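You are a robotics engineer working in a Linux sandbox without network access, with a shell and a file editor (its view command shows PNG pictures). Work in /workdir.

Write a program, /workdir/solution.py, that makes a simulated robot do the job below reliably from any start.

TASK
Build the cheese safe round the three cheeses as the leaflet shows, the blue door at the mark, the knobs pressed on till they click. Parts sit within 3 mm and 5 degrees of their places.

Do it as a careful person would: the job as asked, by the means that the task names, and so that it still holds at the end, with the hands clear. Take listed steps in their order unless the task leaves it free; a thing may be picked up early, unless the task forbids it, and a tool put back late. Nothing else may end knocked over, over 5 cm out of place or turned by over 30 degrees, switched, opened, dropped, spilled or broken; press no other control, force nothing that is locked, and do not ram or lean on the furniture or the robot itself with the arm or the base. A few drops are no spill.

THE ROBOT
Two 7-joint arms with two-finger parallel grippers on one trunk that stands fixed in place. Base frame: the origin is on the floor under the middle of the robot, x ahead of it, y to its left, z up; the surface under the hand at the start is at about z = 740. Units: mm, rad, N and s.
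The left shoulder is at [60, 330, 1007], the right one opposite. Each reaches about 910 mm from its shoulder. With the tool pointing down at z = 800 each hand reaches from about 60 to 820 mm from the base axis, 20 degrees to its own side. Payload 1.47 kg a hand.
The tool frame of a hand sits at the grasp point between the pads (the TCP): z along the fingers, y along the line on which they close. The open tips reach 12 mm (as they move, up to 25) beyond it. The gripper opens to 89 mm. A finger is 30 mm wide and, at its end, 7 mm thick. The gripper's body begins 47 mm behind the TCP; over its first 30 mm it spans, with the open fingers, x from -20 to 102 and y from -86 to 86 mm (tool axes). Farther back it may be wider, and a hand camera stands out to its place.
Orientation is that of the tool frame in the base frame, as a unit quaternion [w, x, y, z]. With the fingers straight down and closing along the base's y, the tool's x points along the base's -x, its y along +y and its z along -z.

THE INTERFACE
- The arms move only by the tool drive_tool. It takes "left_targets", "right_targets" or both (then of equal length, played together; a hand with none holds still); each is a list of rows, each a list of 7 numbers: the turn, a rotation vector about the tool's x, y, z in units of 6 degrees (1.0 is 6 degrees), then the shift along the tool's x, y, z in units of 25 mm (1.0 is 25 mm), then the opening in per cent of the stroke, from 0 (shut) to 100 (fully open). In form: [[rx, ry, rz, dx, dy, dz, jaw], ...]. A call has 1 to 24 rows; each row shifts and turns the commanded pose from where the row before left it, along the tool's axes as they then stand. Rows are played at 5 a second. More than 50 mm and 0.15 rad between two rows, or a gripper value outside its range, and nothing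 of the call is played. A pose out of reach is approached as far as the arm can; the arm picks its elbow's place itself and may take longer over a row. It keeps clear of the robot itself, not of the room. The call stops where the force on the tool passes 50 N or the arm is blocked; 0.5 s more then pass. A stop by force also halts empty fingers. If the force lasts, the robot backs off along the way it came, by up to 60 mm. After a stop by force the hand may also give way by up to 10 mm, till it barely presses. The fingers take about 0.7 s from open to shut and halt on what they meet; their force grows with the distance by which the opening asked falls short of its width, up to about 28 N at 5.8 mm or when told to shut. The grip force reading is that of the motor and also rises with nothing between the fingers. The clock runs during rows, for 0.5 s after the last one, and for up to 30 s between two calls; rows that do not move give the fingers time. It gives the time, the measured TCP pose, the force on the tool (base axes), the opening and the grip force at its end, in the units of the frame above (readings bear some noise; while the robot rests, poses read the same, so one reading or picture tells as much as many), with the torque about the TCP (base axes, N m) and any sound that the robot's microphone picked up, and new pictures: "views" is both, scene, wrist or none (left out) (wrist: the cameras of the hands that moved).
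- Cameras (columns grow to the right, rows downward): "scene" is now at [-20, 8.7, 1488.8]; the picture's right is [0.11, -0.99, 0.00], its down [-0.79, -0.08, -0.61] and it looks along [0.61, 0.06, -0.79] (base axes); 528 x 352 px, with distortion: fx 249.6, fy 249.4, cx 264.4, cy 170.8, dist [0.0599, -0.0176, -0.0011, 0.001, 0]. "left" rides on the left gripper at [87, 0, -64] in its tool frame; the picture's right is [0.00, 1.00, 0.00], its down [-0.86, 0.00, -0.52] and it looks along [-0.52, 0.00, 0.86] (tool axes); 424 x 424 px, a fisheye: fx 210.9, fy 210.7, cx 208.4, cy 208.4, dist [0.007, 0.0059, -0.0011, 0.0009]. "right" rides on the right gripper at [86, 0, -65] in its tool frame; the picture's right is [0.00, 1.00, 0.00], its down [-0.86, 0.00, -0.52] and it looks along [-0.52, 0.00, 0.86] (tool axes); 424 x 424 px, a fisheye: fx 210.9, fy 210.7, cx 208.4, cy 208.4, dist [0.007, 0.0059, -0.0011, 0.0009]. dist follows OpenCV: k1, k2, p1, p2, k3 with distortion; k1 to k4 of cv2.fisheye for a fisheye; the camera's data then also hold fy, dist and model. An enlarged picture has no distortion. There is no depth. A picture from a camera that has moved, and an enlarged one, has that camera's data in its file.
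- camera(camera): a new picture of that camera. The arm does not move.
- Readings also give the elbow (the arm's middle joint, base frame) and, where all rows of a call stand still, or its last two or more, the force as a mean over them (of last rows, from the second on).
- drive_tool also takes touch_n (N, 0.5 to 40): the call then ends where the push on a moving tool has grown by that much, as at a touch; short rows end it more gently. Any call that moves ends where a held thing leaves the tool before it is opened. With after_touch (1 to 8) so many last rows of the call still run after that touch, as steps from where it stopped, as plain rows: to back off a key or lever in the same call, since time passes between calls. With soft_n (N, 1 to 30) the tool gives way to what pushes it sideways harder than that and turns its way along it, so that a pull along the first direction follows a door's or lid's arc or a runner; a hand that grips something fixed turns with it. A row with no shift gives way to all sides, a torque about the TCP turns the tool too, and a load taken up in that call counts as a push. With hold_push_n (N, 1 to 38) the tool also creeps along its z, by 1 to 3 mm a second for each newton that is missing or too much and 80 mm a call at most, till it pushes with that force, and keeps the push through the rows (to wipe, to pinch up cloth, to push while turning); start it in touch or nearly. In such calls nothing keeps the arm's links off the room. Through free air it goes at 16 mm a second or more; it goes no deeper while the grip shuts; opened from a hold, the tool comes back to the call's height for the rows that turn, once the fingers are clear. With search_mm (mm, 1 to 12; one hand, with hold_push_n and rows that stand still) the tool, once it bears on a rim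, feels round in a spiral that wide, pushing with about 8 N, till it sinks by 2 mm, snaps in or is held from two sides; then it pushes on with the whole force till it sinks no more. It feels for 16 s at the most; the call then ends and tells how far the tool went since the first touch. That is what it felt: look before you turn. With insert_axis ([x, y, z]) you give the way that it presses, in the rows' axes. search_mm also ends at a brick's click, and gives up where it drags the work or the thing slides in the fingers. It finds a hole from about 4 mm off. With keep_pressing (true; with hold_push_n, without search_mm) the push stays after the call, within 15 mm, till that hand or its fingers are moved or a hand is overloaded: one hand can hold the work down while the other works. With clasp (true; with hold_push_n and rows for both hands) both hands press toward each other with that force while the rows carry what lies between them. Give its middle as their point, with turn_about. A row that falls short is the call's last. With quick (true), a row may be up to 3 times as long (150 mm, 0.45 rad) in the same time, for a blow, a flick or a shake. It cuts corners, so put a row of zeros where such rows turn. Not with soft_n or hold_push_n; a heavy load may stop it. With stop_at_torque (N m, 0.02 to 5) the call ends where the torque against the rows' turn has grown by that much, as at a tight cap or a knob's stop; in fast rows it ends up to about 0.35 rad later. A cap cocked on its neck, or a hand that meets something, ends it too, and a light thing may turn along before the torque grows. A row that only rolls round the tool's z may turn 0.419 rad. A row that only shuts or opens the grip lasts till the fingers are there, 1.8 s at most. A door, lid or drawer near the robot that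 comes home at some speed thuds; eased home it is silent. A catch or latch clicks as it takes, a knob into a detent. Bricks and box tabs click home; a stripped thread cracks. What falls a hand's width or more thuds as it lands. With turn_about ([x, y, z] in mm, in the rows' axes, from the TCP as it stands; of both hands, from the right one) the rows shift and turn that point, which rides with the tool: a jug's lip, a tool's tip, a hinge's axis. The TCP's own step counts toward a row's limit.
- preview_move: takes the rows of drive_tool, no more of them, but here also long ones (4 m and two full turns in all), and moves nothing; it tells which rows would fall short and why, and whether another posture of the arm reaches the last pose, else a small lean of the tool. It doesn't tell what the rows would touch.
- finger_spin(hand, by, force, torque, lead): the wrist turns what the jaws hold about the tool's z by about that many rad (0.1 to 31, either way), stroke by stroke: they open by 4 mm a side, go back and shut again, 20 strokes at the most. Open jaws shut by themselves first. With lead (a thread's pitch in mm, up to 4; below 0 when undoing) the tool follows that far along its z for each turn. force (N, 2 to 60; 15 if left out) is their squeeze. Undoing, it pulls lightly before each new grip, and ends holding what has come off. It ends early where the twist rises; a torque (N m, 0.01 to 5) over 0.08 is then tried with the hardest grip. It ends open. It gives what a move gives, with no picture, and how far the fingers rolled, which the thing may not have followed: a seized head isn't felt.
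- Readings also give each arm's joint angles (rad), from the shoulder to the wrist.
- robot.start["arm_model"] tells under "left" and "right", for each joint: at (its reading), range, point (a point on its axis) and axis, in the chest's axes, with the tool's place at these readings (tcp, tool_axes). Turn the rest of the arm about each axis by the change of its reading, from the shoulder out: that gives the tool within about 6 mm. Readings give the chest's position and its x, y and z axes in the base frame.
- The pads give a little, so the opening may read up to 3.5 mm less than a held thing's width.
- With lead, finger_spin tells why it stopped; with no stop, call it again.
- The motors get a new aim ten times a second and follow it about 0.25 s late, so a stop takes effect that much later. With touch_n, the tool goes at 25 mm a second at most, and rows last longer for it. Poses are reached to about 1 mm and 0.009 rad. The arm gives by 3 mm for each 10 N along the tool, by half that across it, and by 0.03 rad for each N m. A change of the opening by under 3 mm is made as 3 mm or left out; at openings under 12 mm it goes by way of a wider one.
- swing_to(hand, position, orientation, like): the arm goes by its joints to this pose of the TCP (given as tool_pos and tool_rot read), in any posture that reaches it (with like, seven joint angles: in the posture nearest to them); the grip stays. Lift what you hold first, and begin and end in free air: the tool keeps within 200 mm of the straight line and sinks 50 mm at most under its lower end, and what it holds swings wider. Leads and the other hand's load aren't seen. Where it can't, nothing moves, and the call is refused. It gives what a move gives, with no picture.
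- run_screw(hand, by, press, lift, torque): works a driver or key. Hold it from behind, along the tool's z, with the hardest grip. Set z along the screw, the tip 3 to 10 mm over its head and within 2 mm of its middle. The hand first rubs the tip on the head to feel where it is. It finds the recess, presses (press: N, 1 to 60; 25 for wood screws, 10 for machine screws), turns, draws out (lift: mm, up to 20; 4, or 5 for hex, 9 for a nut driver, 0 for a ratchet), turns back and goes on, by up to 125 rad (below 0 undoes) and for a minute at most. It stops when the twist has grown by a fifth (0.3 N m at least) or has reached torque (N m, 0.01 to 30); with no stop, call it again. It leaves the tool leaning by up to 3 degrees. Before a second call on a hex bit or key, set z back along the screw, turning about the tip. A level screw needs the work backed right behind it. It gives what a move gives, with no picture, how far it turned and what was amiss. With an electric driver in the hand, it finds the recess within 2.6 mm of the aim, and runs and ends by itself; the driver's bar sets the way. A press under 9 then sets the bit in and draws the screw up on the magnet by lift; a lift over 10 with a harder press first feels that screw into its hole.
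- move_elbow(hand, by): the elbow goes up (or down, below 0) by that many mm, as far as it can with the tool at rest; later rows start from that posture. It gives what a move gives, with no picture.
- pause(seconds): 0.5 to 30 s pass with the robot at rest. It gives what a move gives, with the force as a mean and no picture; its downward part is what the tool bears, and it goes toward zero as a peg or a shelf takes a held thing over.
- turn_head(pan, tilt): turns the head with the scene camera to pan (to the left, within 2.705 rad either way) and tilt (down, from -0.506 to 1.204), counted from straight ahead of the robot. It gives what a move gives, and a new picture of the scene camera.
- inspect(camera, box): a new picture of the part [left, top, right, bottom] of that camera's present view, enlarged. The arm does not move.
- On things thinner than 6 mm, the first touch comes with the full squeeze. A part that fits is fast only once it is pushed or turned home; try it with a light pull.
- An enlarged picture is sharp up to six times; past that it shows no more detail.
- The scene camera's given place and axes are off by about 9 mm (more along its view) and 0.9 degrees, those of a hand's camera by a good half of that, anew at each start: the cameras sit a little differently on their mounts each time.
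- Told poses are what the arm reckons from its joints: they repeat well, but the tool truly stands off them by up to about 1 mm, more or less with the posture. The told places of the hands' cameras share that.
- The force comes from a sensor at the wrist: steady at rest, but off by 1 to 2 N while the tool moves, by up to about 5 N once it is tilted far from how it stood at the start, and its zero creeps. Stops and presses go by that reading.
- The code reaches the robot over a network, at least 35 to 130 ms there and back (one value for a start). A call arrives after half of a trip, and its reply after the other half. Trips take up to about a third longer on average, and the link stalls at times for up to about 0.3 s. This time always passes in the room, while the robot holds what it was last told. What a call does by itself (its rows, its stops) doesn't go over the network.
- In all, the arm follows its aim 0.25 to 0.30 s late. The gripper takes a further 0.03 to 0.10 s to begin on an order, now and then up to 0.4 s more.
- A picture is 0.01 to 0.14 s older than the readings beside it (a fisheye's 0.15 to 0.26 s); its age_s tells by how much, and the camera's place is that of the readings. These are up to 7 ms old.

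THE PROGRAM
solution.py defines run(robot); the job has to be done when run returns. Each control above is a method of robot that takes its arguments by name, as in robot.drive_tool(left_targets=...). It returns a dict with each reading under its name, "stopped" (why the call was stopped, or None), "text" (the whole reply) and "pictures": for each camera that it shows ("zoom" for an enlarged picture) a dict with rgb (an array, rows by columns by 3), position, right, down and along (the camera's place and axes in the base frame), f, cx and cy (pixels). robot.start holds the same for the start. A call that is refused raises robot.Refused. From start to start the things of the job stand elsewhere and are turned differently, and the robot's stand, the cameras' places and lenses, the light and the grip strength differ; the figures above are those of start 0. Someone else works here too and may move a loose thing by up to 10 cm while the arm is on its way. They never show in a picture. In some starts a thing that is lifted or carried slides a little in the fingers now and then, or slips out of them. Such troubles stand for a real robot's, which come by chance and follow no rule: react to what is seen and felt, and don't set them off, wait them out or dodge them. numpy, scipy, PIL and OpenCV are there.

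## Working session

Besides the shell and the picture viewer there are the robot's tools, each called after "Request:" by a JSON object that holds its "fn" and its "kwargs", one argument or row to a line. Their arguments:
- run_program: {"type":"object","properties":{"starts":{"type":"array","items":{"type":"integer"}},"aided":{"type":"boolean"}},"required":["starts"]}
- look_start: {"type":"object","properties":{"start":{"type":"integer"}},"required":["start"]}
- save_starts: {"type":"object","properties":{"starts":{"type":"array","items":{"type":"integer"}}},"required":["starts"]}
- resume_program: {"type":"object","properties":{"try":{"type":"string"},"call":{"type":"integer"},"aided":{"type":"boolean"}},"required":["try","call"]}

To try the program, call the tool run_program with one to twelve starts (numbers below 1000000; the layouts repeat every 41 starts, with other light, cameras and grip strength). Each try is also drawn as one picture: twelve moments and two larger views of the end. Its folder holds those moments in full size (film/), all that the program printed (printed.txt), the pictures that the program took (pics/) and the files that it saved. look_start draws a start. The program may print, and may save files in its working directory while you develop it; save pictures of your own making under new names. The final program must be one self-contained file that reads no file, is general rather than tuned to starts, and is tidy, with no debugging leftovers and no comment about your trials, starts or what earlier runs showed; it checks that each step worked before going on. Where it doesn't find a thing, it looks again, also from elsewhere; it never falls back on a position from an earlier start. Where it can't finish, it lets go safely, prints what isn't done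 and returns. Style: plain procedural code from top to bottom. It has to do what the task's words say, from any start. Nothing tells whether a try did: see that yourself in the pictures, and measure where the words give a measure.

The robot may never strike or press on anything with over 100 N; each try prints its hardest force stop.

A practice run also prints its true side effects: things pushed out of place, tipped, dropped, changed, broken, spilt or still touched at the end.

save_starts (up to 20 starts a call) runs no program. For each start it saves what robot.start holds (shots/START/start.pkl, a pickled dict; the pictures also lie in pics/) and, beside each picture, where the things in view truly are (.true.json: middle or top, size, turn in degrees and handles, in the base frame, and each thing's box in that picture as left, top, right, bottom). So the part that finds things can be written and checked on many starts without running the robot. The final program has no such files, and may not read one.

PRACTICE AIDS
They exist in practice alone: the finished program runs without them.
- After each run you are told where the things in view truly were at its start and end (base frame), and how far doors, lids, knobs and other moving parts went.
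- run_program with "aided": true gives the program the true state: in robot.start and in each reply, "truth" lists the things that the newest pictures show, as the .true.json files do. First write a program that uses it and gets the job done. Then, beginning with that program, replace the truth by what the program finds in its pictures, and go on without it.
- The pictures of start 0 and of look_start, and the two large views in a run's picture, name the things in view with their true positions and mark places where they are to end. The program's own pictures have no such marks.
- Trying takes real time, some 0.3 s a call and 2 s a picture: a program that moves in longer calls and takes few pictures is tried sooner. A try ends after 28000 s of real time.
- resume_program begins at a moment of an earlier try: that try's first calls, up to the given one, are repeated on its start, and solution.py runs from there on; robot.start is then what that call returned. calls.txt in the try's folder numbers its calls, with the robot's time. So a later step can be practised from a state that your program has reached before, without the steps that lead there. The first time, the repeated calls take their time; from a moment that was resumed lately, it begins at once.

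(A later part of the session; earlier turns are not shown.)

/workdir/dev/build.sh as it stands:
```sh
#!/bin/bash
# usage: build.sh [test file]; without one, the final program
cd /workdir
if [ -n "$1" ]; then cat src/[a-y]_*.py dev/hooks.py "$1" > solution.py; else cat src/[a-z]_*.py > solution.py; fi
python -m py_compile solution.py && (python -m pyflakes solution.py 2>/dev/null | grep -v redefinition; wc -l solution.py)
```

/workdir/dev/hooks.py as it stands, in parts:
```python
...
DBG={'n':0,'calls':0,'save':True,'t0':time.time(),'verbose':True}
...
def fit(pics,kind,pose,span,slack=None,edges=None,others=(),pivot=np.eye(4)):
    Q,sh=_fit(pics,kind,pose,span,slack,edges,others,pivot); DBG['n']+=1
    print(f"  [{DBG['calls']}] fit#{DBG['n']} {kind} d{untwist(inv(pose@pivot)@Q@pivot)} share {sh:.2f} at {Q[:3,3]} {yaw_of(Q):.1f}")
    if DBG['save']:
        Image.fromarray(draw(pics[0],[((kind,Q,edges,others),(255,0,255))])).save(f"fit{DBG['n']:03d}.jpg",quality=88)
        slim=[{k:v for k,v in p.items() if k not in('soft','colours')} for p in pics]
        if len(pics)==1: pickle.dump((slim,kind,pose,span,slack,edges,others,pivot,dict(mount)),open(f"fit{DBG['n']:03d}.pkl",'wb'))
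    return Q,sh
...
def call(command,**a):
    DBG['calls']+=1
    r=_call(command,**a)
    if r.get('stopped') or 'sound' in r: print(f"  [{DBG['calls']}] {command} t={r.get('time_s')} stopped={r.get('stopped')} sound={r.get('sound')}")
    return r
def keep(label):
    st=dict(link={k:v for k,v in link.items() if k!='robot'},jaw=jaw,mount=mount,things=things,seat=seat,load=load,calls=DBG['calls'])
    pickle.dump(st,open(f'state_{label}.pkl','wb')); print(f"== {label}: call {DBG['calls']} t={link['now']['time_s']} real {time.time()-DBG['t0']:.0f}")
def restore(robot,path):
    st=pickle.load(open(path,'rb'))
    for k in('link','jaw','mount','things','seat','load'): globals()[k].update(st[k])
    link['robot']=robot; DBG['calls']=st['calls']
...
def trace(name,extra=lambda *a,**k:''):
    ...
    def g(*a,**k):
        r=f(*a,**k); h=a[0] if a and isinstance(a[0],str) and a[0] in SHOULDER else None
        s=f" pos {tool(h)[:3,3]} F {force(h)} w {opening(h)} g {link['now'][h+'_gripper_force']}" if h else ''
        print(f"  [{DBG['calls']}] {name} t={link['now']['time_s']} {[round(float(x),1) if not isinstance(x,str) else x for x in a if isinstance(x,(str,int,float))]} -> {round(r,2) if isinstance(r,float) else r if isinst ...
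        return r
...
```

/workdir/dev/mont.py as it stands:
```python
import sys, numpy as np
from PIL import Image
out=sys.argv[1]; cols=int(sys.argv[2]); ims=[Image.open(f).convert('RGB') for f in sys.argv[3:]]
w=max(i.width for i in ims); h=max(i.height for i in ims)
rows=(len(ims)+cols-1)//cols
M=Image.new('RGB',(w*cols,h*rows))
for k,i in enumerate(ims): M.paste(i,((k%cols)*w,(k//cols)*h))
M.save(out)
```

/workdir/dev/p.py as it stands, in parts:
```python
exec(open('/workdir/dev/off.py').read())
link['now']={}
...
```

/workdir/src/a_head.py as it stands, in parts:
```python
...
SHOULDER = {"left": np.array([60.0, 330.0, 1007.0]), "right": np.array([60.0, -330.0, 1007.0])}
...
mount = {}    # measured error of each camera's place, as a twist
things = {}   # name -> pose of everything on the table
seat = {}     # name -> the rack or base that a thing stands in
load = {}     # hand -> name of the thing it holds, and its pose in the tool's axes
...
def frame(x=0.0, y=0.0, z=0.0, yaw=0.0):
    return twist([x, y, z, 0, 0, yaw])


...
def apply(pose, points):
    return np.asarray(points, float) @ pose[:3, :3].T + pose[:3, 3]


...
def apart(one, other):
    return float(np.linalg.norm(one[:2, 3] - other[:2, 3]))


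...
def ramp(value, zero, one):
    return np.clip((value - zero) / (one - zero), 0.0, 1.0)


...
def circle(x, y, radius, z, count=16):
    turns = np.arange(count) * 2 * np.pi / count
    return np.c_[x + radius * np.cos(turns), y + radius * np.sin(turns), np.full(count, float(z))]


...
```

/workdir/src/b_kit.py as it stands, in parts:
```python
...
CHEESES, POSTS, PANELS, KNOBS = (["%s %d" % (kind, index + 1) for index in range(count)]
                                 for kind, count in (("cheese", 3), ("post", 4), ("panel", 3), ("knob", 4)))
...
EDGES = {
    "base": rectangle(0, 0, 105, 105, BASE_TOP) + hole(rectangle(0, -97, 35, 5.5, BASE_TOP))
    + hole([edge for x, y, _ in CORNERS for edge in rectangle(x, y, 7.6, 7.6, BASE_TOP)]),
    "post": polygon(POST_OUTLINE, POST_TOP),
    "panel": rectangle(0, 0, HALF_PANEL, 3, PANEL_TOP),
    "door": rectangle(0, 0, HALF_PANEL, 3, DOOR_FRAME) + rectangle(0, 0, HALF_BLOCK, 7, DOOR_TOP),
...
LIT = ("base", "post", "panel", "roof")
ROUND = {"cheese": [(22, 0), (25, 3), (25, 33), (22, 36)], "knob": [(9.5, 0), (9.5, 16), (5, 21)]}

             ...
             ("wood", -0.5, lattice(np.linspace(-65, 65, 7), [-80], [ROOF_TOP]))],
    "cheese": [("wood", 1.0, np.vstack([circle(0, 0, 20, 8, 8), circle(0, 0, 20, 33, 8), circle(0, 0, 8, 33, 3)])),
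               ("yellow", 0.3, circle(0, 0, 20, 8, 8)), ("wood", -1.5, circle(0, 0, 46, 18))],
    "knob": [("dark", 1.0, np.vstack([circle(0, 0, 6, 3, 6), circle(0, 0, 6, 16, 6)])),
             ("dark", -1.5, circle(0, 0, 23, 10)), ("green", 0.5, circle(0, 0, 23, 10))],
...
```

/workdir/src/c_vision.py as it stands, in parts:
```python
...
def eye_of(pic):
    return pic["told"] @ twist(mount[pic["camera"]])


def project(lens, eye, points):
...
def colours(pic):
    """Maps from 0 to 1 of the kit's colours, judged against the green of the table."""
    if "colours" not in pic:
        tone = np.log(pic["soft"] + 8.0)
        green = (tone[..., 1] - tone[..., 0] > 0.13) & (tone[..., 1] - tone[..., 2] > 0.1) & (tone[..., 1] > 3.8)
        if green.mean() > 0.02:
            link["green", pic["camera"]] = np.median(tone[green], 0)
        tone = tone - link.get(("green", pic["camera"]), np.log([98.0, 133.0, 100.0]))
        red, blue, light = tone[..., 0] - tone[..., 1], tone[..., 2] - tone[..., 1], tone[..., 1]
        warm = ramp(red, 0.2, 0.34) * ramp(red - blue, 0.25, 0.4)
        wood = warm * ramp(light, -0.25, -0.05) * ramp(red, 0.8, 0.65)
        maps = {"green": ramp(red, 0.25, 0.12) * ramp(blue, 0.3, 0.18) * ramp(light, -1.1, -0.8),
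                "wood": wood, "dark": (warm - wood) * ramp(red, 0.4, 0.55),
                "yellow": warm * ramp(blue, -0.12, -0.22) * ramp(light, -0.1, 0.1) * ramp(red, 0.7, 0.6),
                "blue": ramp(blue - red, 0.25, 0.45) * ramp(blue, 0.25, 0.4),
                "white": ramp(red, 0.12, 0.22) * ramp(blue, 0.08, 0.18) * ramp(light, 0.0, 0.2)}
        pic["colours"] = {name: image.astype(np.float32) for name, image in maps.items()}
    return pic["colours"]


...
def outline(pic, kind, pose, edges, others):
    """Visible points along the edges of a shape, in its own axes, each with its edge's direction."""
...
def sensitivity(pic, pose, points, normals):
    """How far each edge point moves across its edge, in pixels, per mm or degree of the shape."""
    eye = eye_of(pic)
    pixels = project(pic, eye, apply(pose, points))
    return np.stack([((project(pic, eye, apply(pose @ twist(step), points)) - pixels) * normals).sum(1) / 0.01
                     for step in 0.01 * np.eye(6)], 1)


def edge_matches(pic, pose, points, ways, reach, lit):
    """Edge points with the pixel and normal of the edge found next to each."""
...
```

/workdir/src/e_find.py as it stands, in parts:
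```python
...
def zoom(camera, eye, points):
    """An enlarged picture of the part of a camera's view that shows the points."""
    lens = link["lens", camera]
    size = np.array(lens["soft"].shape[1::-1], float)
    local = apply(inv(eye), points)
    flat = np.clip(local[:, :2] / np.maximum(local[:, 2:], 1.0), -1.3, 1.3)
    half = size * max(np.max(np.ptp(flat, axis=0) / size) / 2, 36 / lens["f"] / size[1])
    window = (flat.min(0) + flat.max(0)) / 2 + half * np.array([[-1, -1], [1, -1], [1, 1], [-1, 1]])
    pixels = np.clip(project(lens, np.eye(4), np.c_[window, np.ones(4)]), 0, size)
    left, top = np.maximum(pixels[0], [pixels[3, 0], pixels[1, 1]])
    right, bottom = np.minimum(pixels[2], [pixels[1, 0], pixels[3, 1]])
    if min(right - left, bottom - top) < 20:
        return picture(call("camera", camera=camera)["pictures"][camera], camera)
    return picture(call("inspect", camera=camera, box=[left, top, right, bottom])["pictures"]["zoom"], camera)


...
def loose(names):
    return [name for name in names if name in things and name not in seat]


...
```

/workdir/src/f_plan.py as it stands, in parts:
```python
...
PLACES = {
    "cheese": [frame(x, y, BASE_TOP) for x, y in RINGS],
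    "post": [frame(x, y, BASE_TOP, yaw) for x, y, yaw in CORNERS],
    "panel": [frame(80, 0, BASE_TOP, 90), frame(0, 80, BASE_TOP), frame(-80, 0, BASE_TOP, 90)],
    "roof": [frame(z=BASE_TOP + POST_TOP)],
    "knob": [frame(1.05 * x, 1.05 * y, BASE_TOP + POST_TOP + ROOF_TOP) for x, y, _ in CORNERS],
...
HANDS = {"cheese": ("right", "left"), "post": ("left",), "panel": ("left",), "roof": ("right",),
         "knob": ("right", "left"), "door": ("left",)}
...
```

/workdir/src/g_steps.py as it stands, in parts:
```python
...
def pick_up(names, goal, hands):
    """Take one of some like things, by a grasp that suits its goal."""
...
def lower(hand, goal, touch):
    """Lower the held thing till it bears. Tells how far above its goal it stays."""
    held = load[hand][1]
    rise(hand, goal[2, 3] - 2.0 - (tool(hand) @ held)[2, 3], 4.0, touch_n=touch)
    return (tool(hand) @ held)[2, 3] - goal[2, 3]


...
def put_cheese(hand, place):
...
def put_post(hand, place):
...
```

View /workdir/dev/m.png

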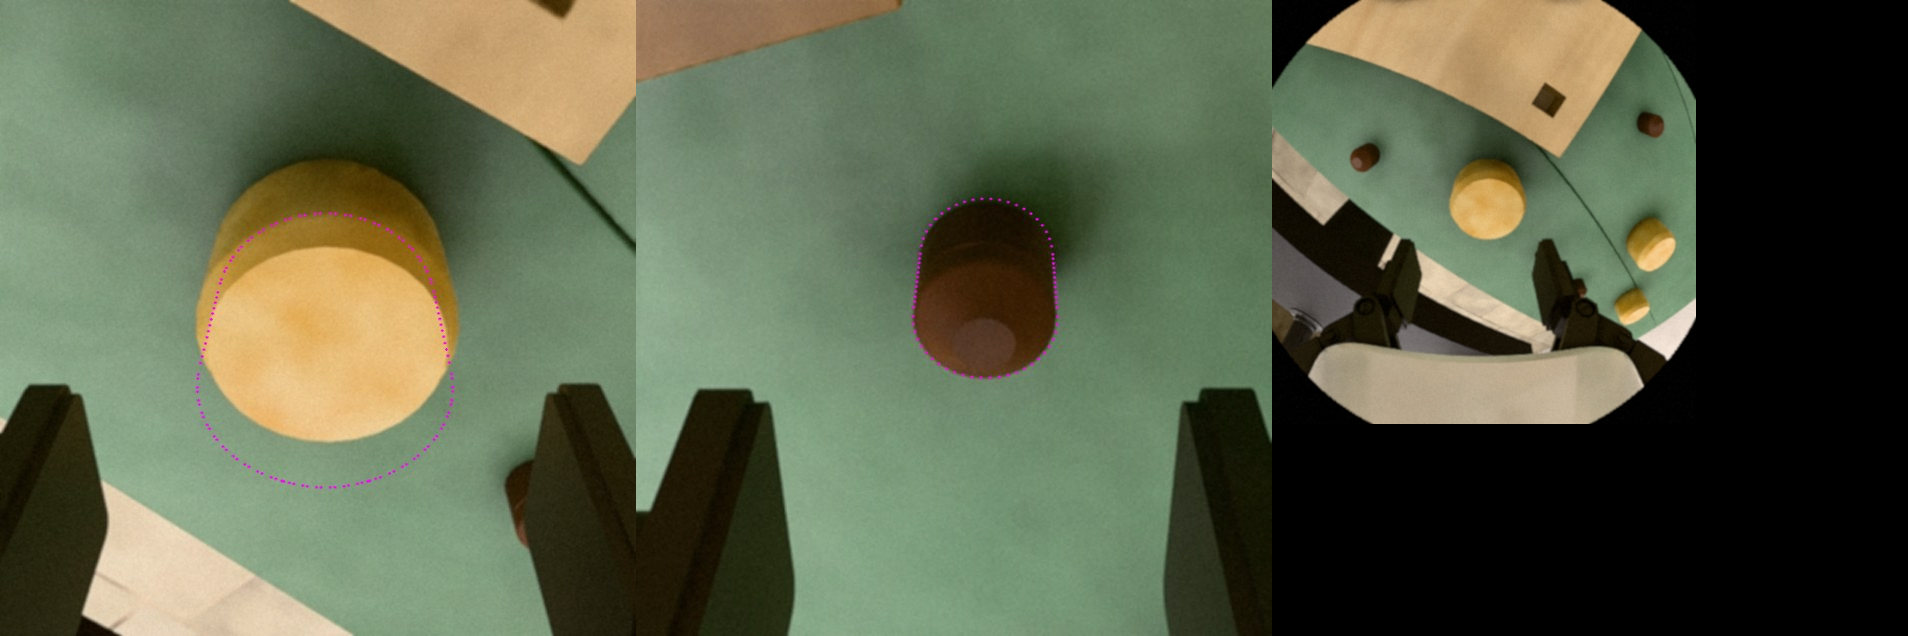

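```bash
cd /workdir; cat >> dev/off.py <<'EOF'
def replay(path):
    slim,kind,pose,span,slack,edges,others,pivot,m=pickle.load(open(path,'rb')); mount.update(m)
    pics=[dict(p,soft=cv2.GaussianBlur(np.asarray(p["rgb"], np.float32), (0, 0), 0.7)) for p in slim]
    return pics,kind,pose,span,slack,edges,others,pivot
def misses(pic,kind,pose,edges=None,others=(),lit=False,reach=4):
    pts,ways=outline(pic,kind,pose,EDGES.get(kind) if edges is None else edges,list(others))
    pts,pix,nor=edge_matches(pic,pose,pts,ways,reach,lit)
    s=np.linalg.norm(sensitivity(pic,pose,pts,nor)[:,:3],axis=1)
    return pts,((pix-project(pic,eye_of(pic),apply(pose,pts)))*nor).sum(1)/s
EOF
cat > dev/b.py <<'EOF'
exec(open('/workdir/dev/off.py').read())
R='runs/012_start1/'
A=[replay(R+f) for f in('fit010.pkl','fit011.pkl')]
res=[]
for r0,r1,h in itertools.product((21,22,23),(24.5,25),(5,7,9,11)):
    ROUND['cheese']=[(r0,0),(r1,h),(r1,36-h),(r0,36)]; e=[]
    for a in A:
        Q,sh=fit(a[0],'cheese',frame(394,-62,740),[4,4,0,0,0,0]); e.append(np.abs(misses(a[0][0],'cheese',Q)[1]).mean())
    res.append((np.mean(e).round(3),r0,r1,h,Q[:2,3],round(sh,2)))
for r in sorted(res,key=lambda r:r[0])[:4]: print(r)
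A=[replay(R+f) for f in('fit006.pkl','fit007.pkl')]
res=[]
for r0,r1,h in itertools.product((8.5,9,9.5),(9,9.25,9.5),(12,14,15,16,18)):
    ROUND['knob']=[(r0,0),(r1,h),(4,21)]; e=[]
    for a in A:
        Q,sh=fit(a[0],'knob',a[2],[4,4,0,0,0,0]); e.append(np.abs(misses(a[0][0],'knob',Q)[1]).mean())
    res.append((np.mean(e).round(3),r0,r1,h,Q[:2,3],round(sh,2)))
for r in sorted(res,key=lambda r:r[0])[:4]: print(r)
EOF
python dev/b.py
```

```text
(np.float64(0.124), 22, 25, 5, array([394.13, -61.78]), np.float64(0.85))
(np.float64(0.188), 22, 25, 7, array([394.2 , -61.76]), np.float64(0.8))
(np.float64(0.216), 21, 24.5, 11, array([395.58, -60.28]), np.float64(0.5))
(np.float64(0.224), 23, 25, 7, array([394.39, -61.52]), np.float64(0.7))
(np.float64(0.064), 9.5, 9.5, 15, array([411.37,  35.8 ]), np.float64(0.96))
(np.float64(0.093), 9.5, 9.25, 16, array([411.46,  36.1 ]), np.float64(0.9))
(np.float64(0.116), 9, 9.5, 16, array([411.55,  36.41]), np.float64(0.81))
(np.float64(0.126), 9.5, 9, 16, array([411.38,  35.83]), np.float64(0.75))
```

```bash
cd /workdir; python - <<'EOF'
s=open('/workdir/src/b_kit.py').read()
s=s.replace('[(22, 0), (25, 3), (25, 33), (22, 36)], "knob": [(9.5, 0), (9.5, 16), (5, 21)]','[(22, 0), (25, 5), (25, 31), (22, 36)], "knob": [(9.5, 0), (9.5, 15), (4, 21)]')
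a=s.index('    "cheese": [("wood"'); b=s.index('    "knob": [("dark"')
s=s[:a]+'''    "cheese": [("warm", 0.7, np.vstack([circle(0, 0, 22, 4, 8), circle(0, 0, 22, 33, 8)])),
               ("wood", 0.5, circle(0, 0, 15, 36, 8)), ("yellow", 0.3, circle(0, 0, 20, 8, 8)),
               ("warm", -1.8, circle(0, 0, 46, 18))],
'''+s[b:]
open('/workdir/src/b_kit.py','w').write(s)
s=open('/workdir/src/c_vision.py').read()
s=s.replace('"wood": wood, "dark"','"warm": warm, "wood": wood, "dark"').replace('ramp(blue, -0.12, -0.22) * ramp(light, -0.1, 0.1)','ramp(blue, -0.12, -0.22) * ramp(light, -0.5, -0.3)')
open('/workdir/src/c_vision.py','w').write(s)
s=open('/workdir/src/e_find.py').read()
s=s.replace('36 / lens["f"] / size[1])','(0.33 if camera in SHOULDER else 0.15) / size[1])')
open('/workdir/src/e_find.py','w').write(s)
s=open('/workdir/dev/hooks.py').read()
s=s.replace("""    if r.get('stopped') or 'sound' in r: print(f"  [{DBG['calls']}] {command} t={r.get('time_s')} stopped={r.get('stopped')} sound={r.get('sound')}")""",
"""    snd=[l for l in r.get('text','').split('\\n') if any(w in l.lower() for w in('sound','click','thud','heard','slid','slip'))]
    if (r.get('stopped') and 'as much as was asked' not in r['stopped']) or snd: print(f"  [{DBG['calls']}] {command} t={r.get('time_s')} stopped={str(r.get('stopped'))[:150]} {snd}")""")
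s=s.replace("r if isinstance(r,(str,bool)) else ''","str(r)[:17] if isinstance(r,(str,bool,np.bool_)) else ''")
open('/workdir/dev/hooks.py','w').write(s)
EOF
python dev/a.py | cut -d'|' -f1,4,5 | cut -c1-130
cat > dev/r2.py <<'EOF'
def run(robot):
    restore(robot,'/workdir/runs/012_start1/state_slid.pkl')
    for place in PLACES['cheese']:
        h=pick_up(loose(CHEESES),things['base']@place,HANDS['cheese']); put_cheese(h,place)
    keep('cheeses')
    for place in sorted(PLACES['post'],key=lambda p:-apart(things['base']@p,frame(*SHOULDER['left']))):
        h=pick_up([n for n in POSTS if seat[n]!='base'],things['base']@place,HANDS['post']); put_post(h,place); keep('post%d'%sum(seat[n]=='base' for n in POSTS))
EOF
dev/build.sh dev/r2.py
```

```text
0 | ch 0.95(6,-28) 0.95(8,-23) 0.94(9,-26) 0.45(173,307) | kn 0.89(11,-22) 0.89(12,-24) 0.89(26,-148) 0.89(12,-19) 0.64(18,72) 
1 | ch 0.94(12,15) 0.93(9,15) 0.92(7,21) 0.44(288,246) | kn 0.90(16,15) 0.90(12,16) 0.90(12,16) 0.89(129,-131) 0.61(13,72) 
2 | ch 0.91(8,-1) 0.91(7,0) 0.89(7,1) 0.45(433,99) | kn 0.88(6,-5) 0.87(7,-3) 0.87(6,-2) 0.85(123,-83) 0.51(-111,-317) 
3 | ch 0.94(-3,-10) 0.92(-3,-8) 0.89(-1,-11) 0.47(312,170) | kn 0.89(1,-16) 0.88(0,-13) 0.87(24,-91) 0.85(3,-16) 0.54(63,251) 
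4 | ch 0.95(8,-4) 0.93(8,-4) 0.91(6,-3) 0.38(104,134) | kn 0.90(7,-3) 0.89(6,-5) 0.88(5,-3) 0.88(17,-72) 0.58(3,85) 
5 | ch 0.99(18,-25) 0.98(16,-20) 0.94(23,-33) 0.47(2,-9) | kn 0.90(12,-14) 0.90(13,-17) 0.90(13,-18) 0.89(37,-87) 0.62(45,52) 
6 | ch 0.91(3,0) 0.90(2,2) 0.90(1,-1) 0.45(370,17) | kn 0.88(0,-2) 0.88(0,-3) 0.87(1,-1) 0.86(-51,16) 0.53(49,332) 
7 | ch 0.97(9,12) 0.94(7,9) 0.87(7,11) 0.35(229,759) | kn 0.89(8,11) 0.89(8,11) 0.88(6,11) 0.88(-25,-58) 0.53(126,191) 
8 | ch 0.96(10,2) 0.95(9,6) 0.87(8,4) 0.46(410,127) | kn 0.88(10,-5) 0.88(7,-3) 0.88(-23,-90) 0.88(8,-2) 0.59(-26,85) 
9 | ch 0.99(9,-9) 0.94(10,-10) 0.90(13,-6) 0.47(-17,8) | kn 0.89(14,-5) 0.88(15,37) 0.88(14,-5) 0.88(12,-5) 0.59(68,49) 
10 | ch 0.97(-3,-20) 0.95(-4,-17) 0.93(-4,-19) 0.46(321,301) | kn 0.89(-5,-20) 0.89(-9,-23) 0.89(-4,-21) 0.88(137,-66) 0.56(3,307)
11 | ch 0.98(2,13) 0.97(2,14) 0.97(4,12) 0.43(406,48) | kn 0.91(6,14) 0.90(5,13) 0.90(38,-78) 0.89(8,15) 0.56(8,129) 
1227 solution.py
```

Request:
{"fn": "resume_program", "kwargs": {
  "try": "012_start1",
  "call": 58
}}

```text
start 1: the program ran to its end; ended at 292 s after 133 calls; force stops 0; side effects: none; picture: runs/013_start1/film.png
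truly, at the start (base frame, mm): cheese safe base middle [583.0, 57.0, 757.0], turned -172.0 degrees; small round cheese middle [394.0, -62.0, 758.0], turned -5.0 degrees; small round cheese middle [481.0, -224.0, 758.0], turned -90.0 degrees; small round cheese middle [423.0, -344.0, 758.0], turned 95.0 degrees; grooved post middle [360.0, 379.0, 831.0], turned -89.0 degrees; grooved post middle [361.0, 319.0, 831.0], turned -89.0 degrees; grooved post middle [362.0, 259.0, 831.0], turned 91.0 degrees; grooved post middle [363.0, 199.0, 831.0], turned 1.0 degrees; gauze panel middle [479.0, 353.0, 810.0], turned -99.0 degrees; gauze panel middle [520.0, 346.0, 810.0], turned -99.0 degrees; gauze panel middle [562.0, 340.0, 810.0], turned -99.0 degrees; sliding door panel middle [605.0, 333.0, 829.0], turned -99.0 degrees; cheese safe roof middle [711.0, -273.0, 757.0], turned 153.0 degrees; post knob middle [352.0, 24.0, 750.0], turned 150.0 degrees; post knob middle [390.0, 124.0, 750.0], turned 153.0 degrees; post knob middle [412.0, 36.0, 750.0], turned -169.0 degrees
truly, at the end (base frame, mm): cheese safe base middle [521.0, 61.0, 757.0], turned -164.0 degrees; small round cheese middle [530.0, 31.0, 788.0], turned -4.0 degrees; small round cheese middle [547.0, 101.0, 788.0], turned -89.0 degrees; small round cheese middle [478.0, 81.0, 788.0], turned 35.0 degrees; grooved post middle [619.0, 6.0, 837.0], turned 106.0 degrees; grooved post middle [577.0, 159.0, 837.0], turned -164.0 degrees; grooved post middle [422.0, 117.0, 837.0], turned -74.0 degrees; grooved post middle [466.0, -37.0, 837.0], turned 16.0 degrees; gauze panel middle [479.0, 353.0, 810.0], turned -99.0 degrees; gauze panel middle [520.0, 346.0, 810.0], turned -99.0 degrees; gauze panel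 middle [562.0, 340.0, 810.0], turned -99.0 degrees; sliding door panel middle [605.0, 333.0, 829.0], turned -99.0 degrees; cheese safe roof middle [711.0, -273.0, 757.0], turned 153.0 degrees; post knob middle [352.0, 24.0, 750.0], turned 150.0 degrees; post knob middle [384.0, -153.0, 750.0], turned 153.0 degrees; post knob middle [384.0, -225.0, 750.0], turned 176.0 degrees
360.86 318.38 764.  ] 91.5
  [157] fit#35 post d[4.03 2.51 0.   0.   0.   0.24] share 0.37 at [355.97 318.49 764.  ] -179.8
  [160] set_jaw t=246.6 ['left', 0.0] ->  pos [360.8 318.3 879.9] F [0.1 0.  0.7] w 24.0 g 24.8 
  [164] fit#36 post d[ 0.31  0.24 -0.24 -0.2  -0.08 -0.03] share 0.91 at [577.24 157.47 816.75] -164.2
  [164] fit#37 base d[ 0.01 -0.36  0.    0.    0.    0.09] share 1.00 at [520.71  60.6  740.  ] -164.2
  [166] settle t=255.3 ['left'] ->  pos [576.2 158.8 906.2] F [-0.3 -0.2  0. ] w 24.0 g 24.9 miss [ 0.59 -0.33 -0.54] rot [-0.18 -0.1  -0.01]
  [167] lower t=257.1 ['left', 8.0] -> 0.14 pos [576.  158.7 885.8] F [-1.   0.5  4.3] w 24.0 g 24.9 
  [168] set_jaw t=258.5 ['left', 42.0] ->  pos [575.8 158.7 885.8] F [0.2 0.1 0.5] w 42.4 g 0.1 
  [171] fit#38 post d[-0.49  0.5   0.    0.   -0.    0.34] share 0.73 at [576.47 159.04 770.  ] -163.8
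== post3: call 171 t=260.9 real 384
  [174] fit#39 post d[ 1.99 -7.84  0.    0.    0.    0.19] share 0.25 at [352.16 259.01 764.  ] -89.8
  [174] fit#40 post d[ 2.09 -2.42  0.    0.    0.    1.1 ] share 0.56 at [362.09 258.58 764.  ] 1.1
  [174] fit#41 post d[-2.43 -2.19  0.    0.    0.    1.12] share 0.71 at [362.19 258.57 764.  ] 91.1
  [174] fit#42 post d[7.88 1.97 0.   0.   0.   0.05] share 0.29 at [352.12 259.03 764.  ] -179.9
  [177] fit#43 post d[ 0.19  0.2   0.    0.    0.   -0.3 ] share 0.91 at [361.98 258.75 764.  ] 90.8
  [177] fit#44 post d[ 0.17 -0.21  0.    0.    0.   -0.6 ] share 0.74 at [362.01 258.77 764.  ] -179.5
  [177] fit#45 post d[-0.21 -0.31  0.    0.    0.    0.07] share 0.54 at [361.88 258.77 764.  ] -88.8
  [177] fit#46 post d[-0.21  0.19  0.    0.    0.   -0.37] share 0.69 at [361.97 258.75 764.  ] 0.8
  [180] set_jaw t=277.5 ['left', 0.0] ->  pos [361.3 259.6 879.4] F [ 0.1 -0.3  1. ] w 24.0 g 25.2 
  [184] fit#47 post d[ 0.35  0.12 -0.2  -0.36  0.04 -0.02] share 0.94 at [422.49 115.17 816.5 ] -74.0
  [184] fit#48 base d[-0.12  0.21  0.    0.    0.   -0.24] share 0.87 at [520.88  60.43 740.  ] -164.4
  [186] settle t=286.8 ['left'] ->  pos [422.  116.6 904.4] F [ 0.2 -0.2  0.1] w 24.0 g 24.7 miss [ 0.52 -0.18  0.8 ] rot [ 0.06 -0.29 -0.11]
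  [187] lower t=288.6 ['left', 8.0] -> -0.0 pos [422.2 116.  885.2] F [-1.2  0.4  3.8] w 24.0 g 24.7 
  [188] set_jaw t=289.5 ['left', 42.0] ->  pos [422.2 116.1 883.9] F [-0.2 -0.5  0.3] w 42.4 g 0.1 
  [191] fit#49 post d[-0.12  0.22  0.   -0.    0.   -0.1 ] share 0.99 at [422.51 116.17 770.  ] -74.5
== post4: call 191 t=291.9 real 436
```

```bash
cd /workdir; cut -c1-200 runs/013_start1/printed.txt
```

```text
  [61] fit#1 cheese d[-0.48 -0.31  0.    0.    0.    0.  ] share 0.89 at [394.02 -61.81 740.  ] 0.0
  [64] set_jaw t=102.5 ['right', 0.0] ->  pos [394.  -61.9 771.8] F [0.1 0.1 0. ] w 49.2 g 24.5 
  [68] fit#2 cheese d[-0.9  -0.51  0.35  0.06 -0.93 -0.01] share 0.61 at [529.22  30.16 850.16] 0.6
  [68] fit#3 base d[ 0.29  0.02  0.    0.    0.   -0.01] share 0.93 at [520.86  61.12 740.  ] -164.2
  [69] settle t=108.9 ['right'] ->  pos [530.2  31.4 811.4] F [-0.2  0.  -0.6] w 49.2 g 24.3 miss [ 0.13 -0.37 -0.23] rot [0.15 0.02 0.04]
  [70] lower t=110.3 ['right', 4.0] -> -0.36 pos [530.4  31.2 801.8] F [-0.3  0.4  0.7] w 49.2 g 24.6 
  [71] set_jaw t=111.3 ['right', 68.0] ->  pos [530.4  31.1 801.8] F [-0.3  0.1  0.2] w 68.0 g 0.1 
  [75] fit#4 cheese d[ 0.29 -0.43  0.    0.    0.    0.  ] share 0.88 at [ 480.29 -223.93  740.  ] 0.0
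  [78] set_jaw t=121.2 ['right', 0.0] ->  pos [ 480.  -223.7  772.2] F [-0.2 -0.3  0.2] w 48.8 g 24.5 
  [82] fit#5 cheese d[ 1.31 -0.24 -0.79  0.08 -0.75  0.01] share 0.62 at [548.11 101.92 850.99] 0.7
  [82] fit#6 base d[-0.62  0.35  0.    0.    0.    0.04] share 0.84 at [521.56  60.94 740.  ] -164.1
  [83] settle t=128.5 ['right'] ->  pos [547.2 100.3 810. ] F [ 0.1 -0.3 -0.3] w 48.8 g 24.3 miss [ 0.07 -0.44  0.39] rot [0.25 0.01 0.34]
  [84] lower t=129.6 ['right', 4.0] -> 0.41 pos [547.7 100.5 801.8] F [-0.8 -0.7  3.2] w 48.8 g 24.7 
  [85] set_jaw t=130.6 ['right', 68.0] ->  pos [547.6 100.3 799.7] F [-0.2  0.1  0. ] w 68.0 g 0.0 
  [89] fit#7 cheese d[-0.82 -0.    0.    0.    0.    0.  ] share 0.92 at [ 422.18 -343.5   740.  ] 0.0
  [92] set_jaw t=142.2 ['right', 0.0] ->  pos [ 421.5 -343.2  771.5] F [0.  0.3 0. ] w 49.2 g 24.8 
  [96] fit#8 cheese d[ 0.74 -0.44 -0.33  0.03 -4.9   0.01] share 0.67 at [475.09  82.74 850.22] -59.2
  [96] fit#9 base d[-0.68 -0.69  0.    0.    0.    0.28] share 0.70 at [522.02  61.79 740.  ] -163.8
  [98] settle t=150.6 ['right'] ->  pos [477.1  81.2 810.5] F [-0.1 -0.4 -0.9] w 49.2 g 24.4 miss [-0.47  0.42 -0.39] rot [ 0.13  0.02 -0.33]
  [99] lower t=151.9 ['right', 4.0] -> 2.39 pos [477.3  81.6 803.5] F [-0.5 -0.1 -0.4] w 49.2 g 25.0 
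  [100] set_jaw t=152.9 ['right', 68.0] ->  pos [477.4  81.6 803.6] F [-0.2 -0.1  0.2] w 68.4 g 0.1 
== cheeses: call 101 t=154.1 real 234
  [106] fit#10 base d[-2.38 -3.72 -6.41 -0.45  0.42 -0.11] share 1.00 at [519.28  65.02 733.59] -164.1
  [109] fit#11 base d[ 1.64 -0.8  -6.81 -0.57  0.04 -0.11] share 0.84 at [516.49  61.34 733.19] -164.1
  [112] fit#12 base d[ 0.48 -3.93 -6.92 -0.32 -0.5  -0.12] share 0.98 at [516.94  57.98 733.08] -164.1
  [115] fit#13 base d[ 0.74  0.88 -6.69  0.31 -0.46 -0.1 ] share 0.95 at [521.47  55.93 733.31] -164.1
  [115] adjust t=179.1 ['left', 0.0] -> True pos [508.   63.2 985. ] F [-0.2 -0.4  0.1] w 41.6 g 0.1 [-3.55  3.97 -6.52  0.62  0.03  0.14] [520.8   60.53] -164.21
  [118] fit#14 post d[2.47 0.14 0.   0.   0.   0.97] share 0.83 at [360.14 378.53 764.  ] -89.0
  [118] fit#15 post d[ 0.14 -2.76  0.    0.    0.    1.04] share 0.80 at [360.14 378.24 764.  ] 1.0
  [118] fit#16 post d[-2.78 -0.14  0.    0.    0.    0.97] share 0.57 at [360.14 378.22 764.  ] 91.0
  [118] fit#17 post d[-0.14  2.77  0.    0.    0.    0.97] share 0.51 at [360.14 378.23 764.  ] -179.0
  [121] set_jaw t=190.6 ['left', 0.0] ->  pos [359.6 379.6 879.9] F [ 0.2 -0.3  0.1] w 24.0 g 25.4 
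  [126] fit#18 post d[-1.21 -0.16  1.99 -0.01  1.05  0.04] share 0.87 at [621.93   5.31 816.41] 105.9
  [126] fit#19 base d[-0.12  0.04  0.    0.    0.    0.05] share 1.00 at [520.93  60.52 740.  ] -164.2
  [128] settle t=204.3 ['left'] ->  pos [619.3   3.5 907. ] F [ 0.1 -0.4 -0.3] w 24.0 g 24.7 miss [-0.58 -0.56  0.87] rot [-0.17  0.01  0.13]
  [129] lower t=206.0 ['left', 8.0] -> -1.78 pos [619.6   4.  886.1] F [ 0.1 -1.3  1. ] w 24.0 g 25.0 
  [130] set_jaw t=207.0 ['left', 42.0] ->  pos [619.6   3.9 886. ] F [-0.1 -0.4  0.3] w 42.0 g 0.0 
  [133] fit#20 post d[ 0.1   0.67  0.   -0.    0.    0.05] share 0.71 at [619.06   5.31 770.  ] 105.9
== post1: call 133 t=209.4 real 305
  [136] fit#21 post d[2.31 3.51 0.   0.   0.   0.94] share 0.80 at [363.51 198.69 764.  ] -89.1
  [136] fit#22 post d[ 3.51 -2.31  0.    0.    0.    0.96] share 1.00 at [363.51 198.69 764.  ] 1.0
  [136] fit#23 post d[-2.3  -3.5   0.    0.    0.    1.01] share 0.64 at [363.5 198.7 764. ] 91.0
  [136] fit#24 post d[-3.5   2.31  0.    0.    0.    0.95] share 0.56 at [363.5  198.69 764.  ] -179.0
  [139] fit#25 post d[-0.01 -0.07  0.    0.    0.    0.02] share 1.00 at [363.51 198.62 764.  ] 1.0
  [139] fit#26 post d[-0.06  0.01  0.    0.    0.    0.01] share 0.67 at [363.51 198.62 764.  ] 91.0
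  [139] fit#27 post d[0.01 0.07 0.   0.   0.   0.  ] share 0.58 at [363.51 198.62 764.  ] -179.0
  [139] fit#28 post d[ 0.07 -0.01  0.    0.    0.    0.02] share 0.82 at [363.51 198.62 764.  ] -89.0
  [142] set_jaw t=221.7 ['left', 0.0] ->  pos [362.7 198.4 880.7] F [-0.3 -0.5  0.8] w 24.0 g 24.7 
  [146] fit#29 post d[-0.38  0.22  0.    0.12  0.47 -0.03] share 0.93 at [465.9  -38.54 814.7 ] 15.9
  [146] fit#30 base d[ 0.18  0.23  0.    0.    0.   -0.11] share 0.99 at [520.81  60.26 740.  ] -164.3
  [149] settle t=228.7 ['left'] ->  pos [466.2 -37.8 906.6] F [ 0.2 -0.1  0. ] w 24.0 g 24.9 miss [-0.56 -0.55  0.1 ] rot [-0.2   0.1   0.15]
  [150] lower t=230.5 ['left', 8.0] -> -0.1 pos [466.3 -38.4 886.6] F [-0.4 -0.5  2.8] w 24.0 g 25.1 
  [151] set_jaw t=231.5 ['left', 42.0] ->  pos [465.8 -37.7 885. ] F [-0.2 -0.2  0.4] w 42.0 g 0.2 
  [154] fit#31 post d[ 0.75  0.44  0.   -0.   -0.    0.09] share 0.77 at [466.1  -37.81 770.  ] 15.8
== post2: call 154 t=233.9 real 342
  [157] fit#32 post d[2.37 0.97 0.   0.   0.   0.84] share 0.86 at [360.97 318.63 764.  ] -89.2
  [157] fit#33 post d[ 0.9  -2.6   0.    0.    0.    1.46] share 0.81 at [360.9 318.4 764. ] 1.5
  [157] fit#34 post d[-2.62 -0.86  0.    0.    0.    1.52] share 0.49 at [360.86 318.38 764.  ] 91.5
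  [157] fit#35 post d[4.03 2.51 0.   0.   0.   0.24] share 0.37 at [355.97 318.49 764.  ] -179.8
  [160] set_jaw t=246.6 ['left', 0.0] ->  pos [360.8 318.3 879.9] F [0.1 0.  0.7] w 24.0 g 24.8 
  [164] fit#36 post d[ 0.31  0.24 -0.24 -0.2  -0.08 -0.03] share 0.91 at [577.24 157.47 816.75] -164.2
  [164] fit#37 base d[ 0.01 -0.36  0.    0.    0.    0.09] share 1.00 at [520.71  60.6  740.  ] -164.2
  [166] settle t=255.3 ['left'] ->  pos [576.2 158.8 906.2] F [-0.3 -0.2  0. ] w 24.0 g 24.9 miss [ 0.59 -0.33 -0.54] rot [-0.18 -0.1  -0.01]
  [167] lower t=257.1 ['left', 8.0] -> 0.14 pos [576.  158.7 885.8] F [-1.   0.5  4.3] w 24.0 g 24.9 
  [168] set_jaw t=258.5 ['left', 42.0] ->  pos [575.8 158.7 885.8] F [0.2 0.1 0.5] w 42.4 g 0.1 
  [171] fit#38 post d[-0.49  0.5   0.    0.   -0.    0.34] share 0.73 at [576.47 159.04 770.  ] -163.8
== post3: call 171 t=260.9 real 384
  [174] fit#39 post d[ 1.99 -7.84  0.    0.    0.    0.19] share 0.25 at [352.16 259.01 764.  ] -89.8
  [174] fit#40 post d[ 2.09 -2.42  0.    0.    0.    1.1 ] share 0.56 at [362.09 258.58 764.  ] 1.1
  [174] fit#41 post d[-2.43 -2.19  0.    0.    0.    1.12] share 0.71 at [362.19 258.57 764.  ] 91.1
  [174] fit#42 post d[7.88 1.97 0.   0.   0.   0.05] share 0.29 at [352.12 259.03 764.  ] -179.9
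  [177] fit#43 post d[ 0.19  0.2   0.    0.    0.   -0.3 ] share 0.91 at [361.98 258.75 764.  ] 90.8
  [177] fit#44 post d[ 0.17 -0.21  0.    0.    0.   -0.6 ] share 0.74 at [362.01 258.77 764.  ] -179.5
  [177] fit#45 post d[-0.21 -0.31  0.    0.    0.    0.07] share 0.54 at [361.88 258.77 764.  ] -88.8
  [177] fit#46 post d[-0.21  0.19  0.    0.    0.   -0.37] share 0.69 at [361.97 258.75 764.  ] 0.8
  [180] set_jaw t=277.5 ['left', 0.0] ->  pos [361.3 259.6 879.4] F [ 0.1 -0.3  1. ] w 24.0 g 25.2 
  [184] fit#47 post d[ 0.35  0.12 -0.2  -0.36  0.04 -0.02] share 0.94 at [422.49 115.17 816.5 ] -74.0
  [184] fit#48 base d[-0.12  0.21  0.    0.    0.   -0.24] share 0.87 at [520.88  60.43 740.  ] -164.4
  [186] settle t=286.8 ['left'] ->  pos [422.  116.6 904.4] F [ 0.2 -0.2  0.1] w 24.0 g 24.7 miss [ 0.52 -0.18  0.8 ] rot [ 0.06 -0.29 -0.11]
  [187] lower t=288.6 ['left', 8.0] -> -0.0 pos [422.2 116.  885.2] F [-1.2  0.4  3.8] w 24.0 g 24.7 
  [188] set_jaw t=289.5 ['left', 42.0] ->  pos [422.2 116.1 883.9] F [-0.2 -0.5  0.3] w 42.4 g 0.1 
  [191] fit#49 post d[-0.12  0.22  0.   -0.    0.   -0.1 ] share 0.99 at [422.51 116.17 770.  ] -74.5
== post4: call 191 t=291.9 real 436
```

```bash
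cd /workdir/runs/013_start1; python ../../dev/mont.py ../../dev/m.png 3 fit008.jpg fit018.jpg fit014.jpg fit032.jpg fit041.jpg fit020.jpg
```

```text
(no output)
```

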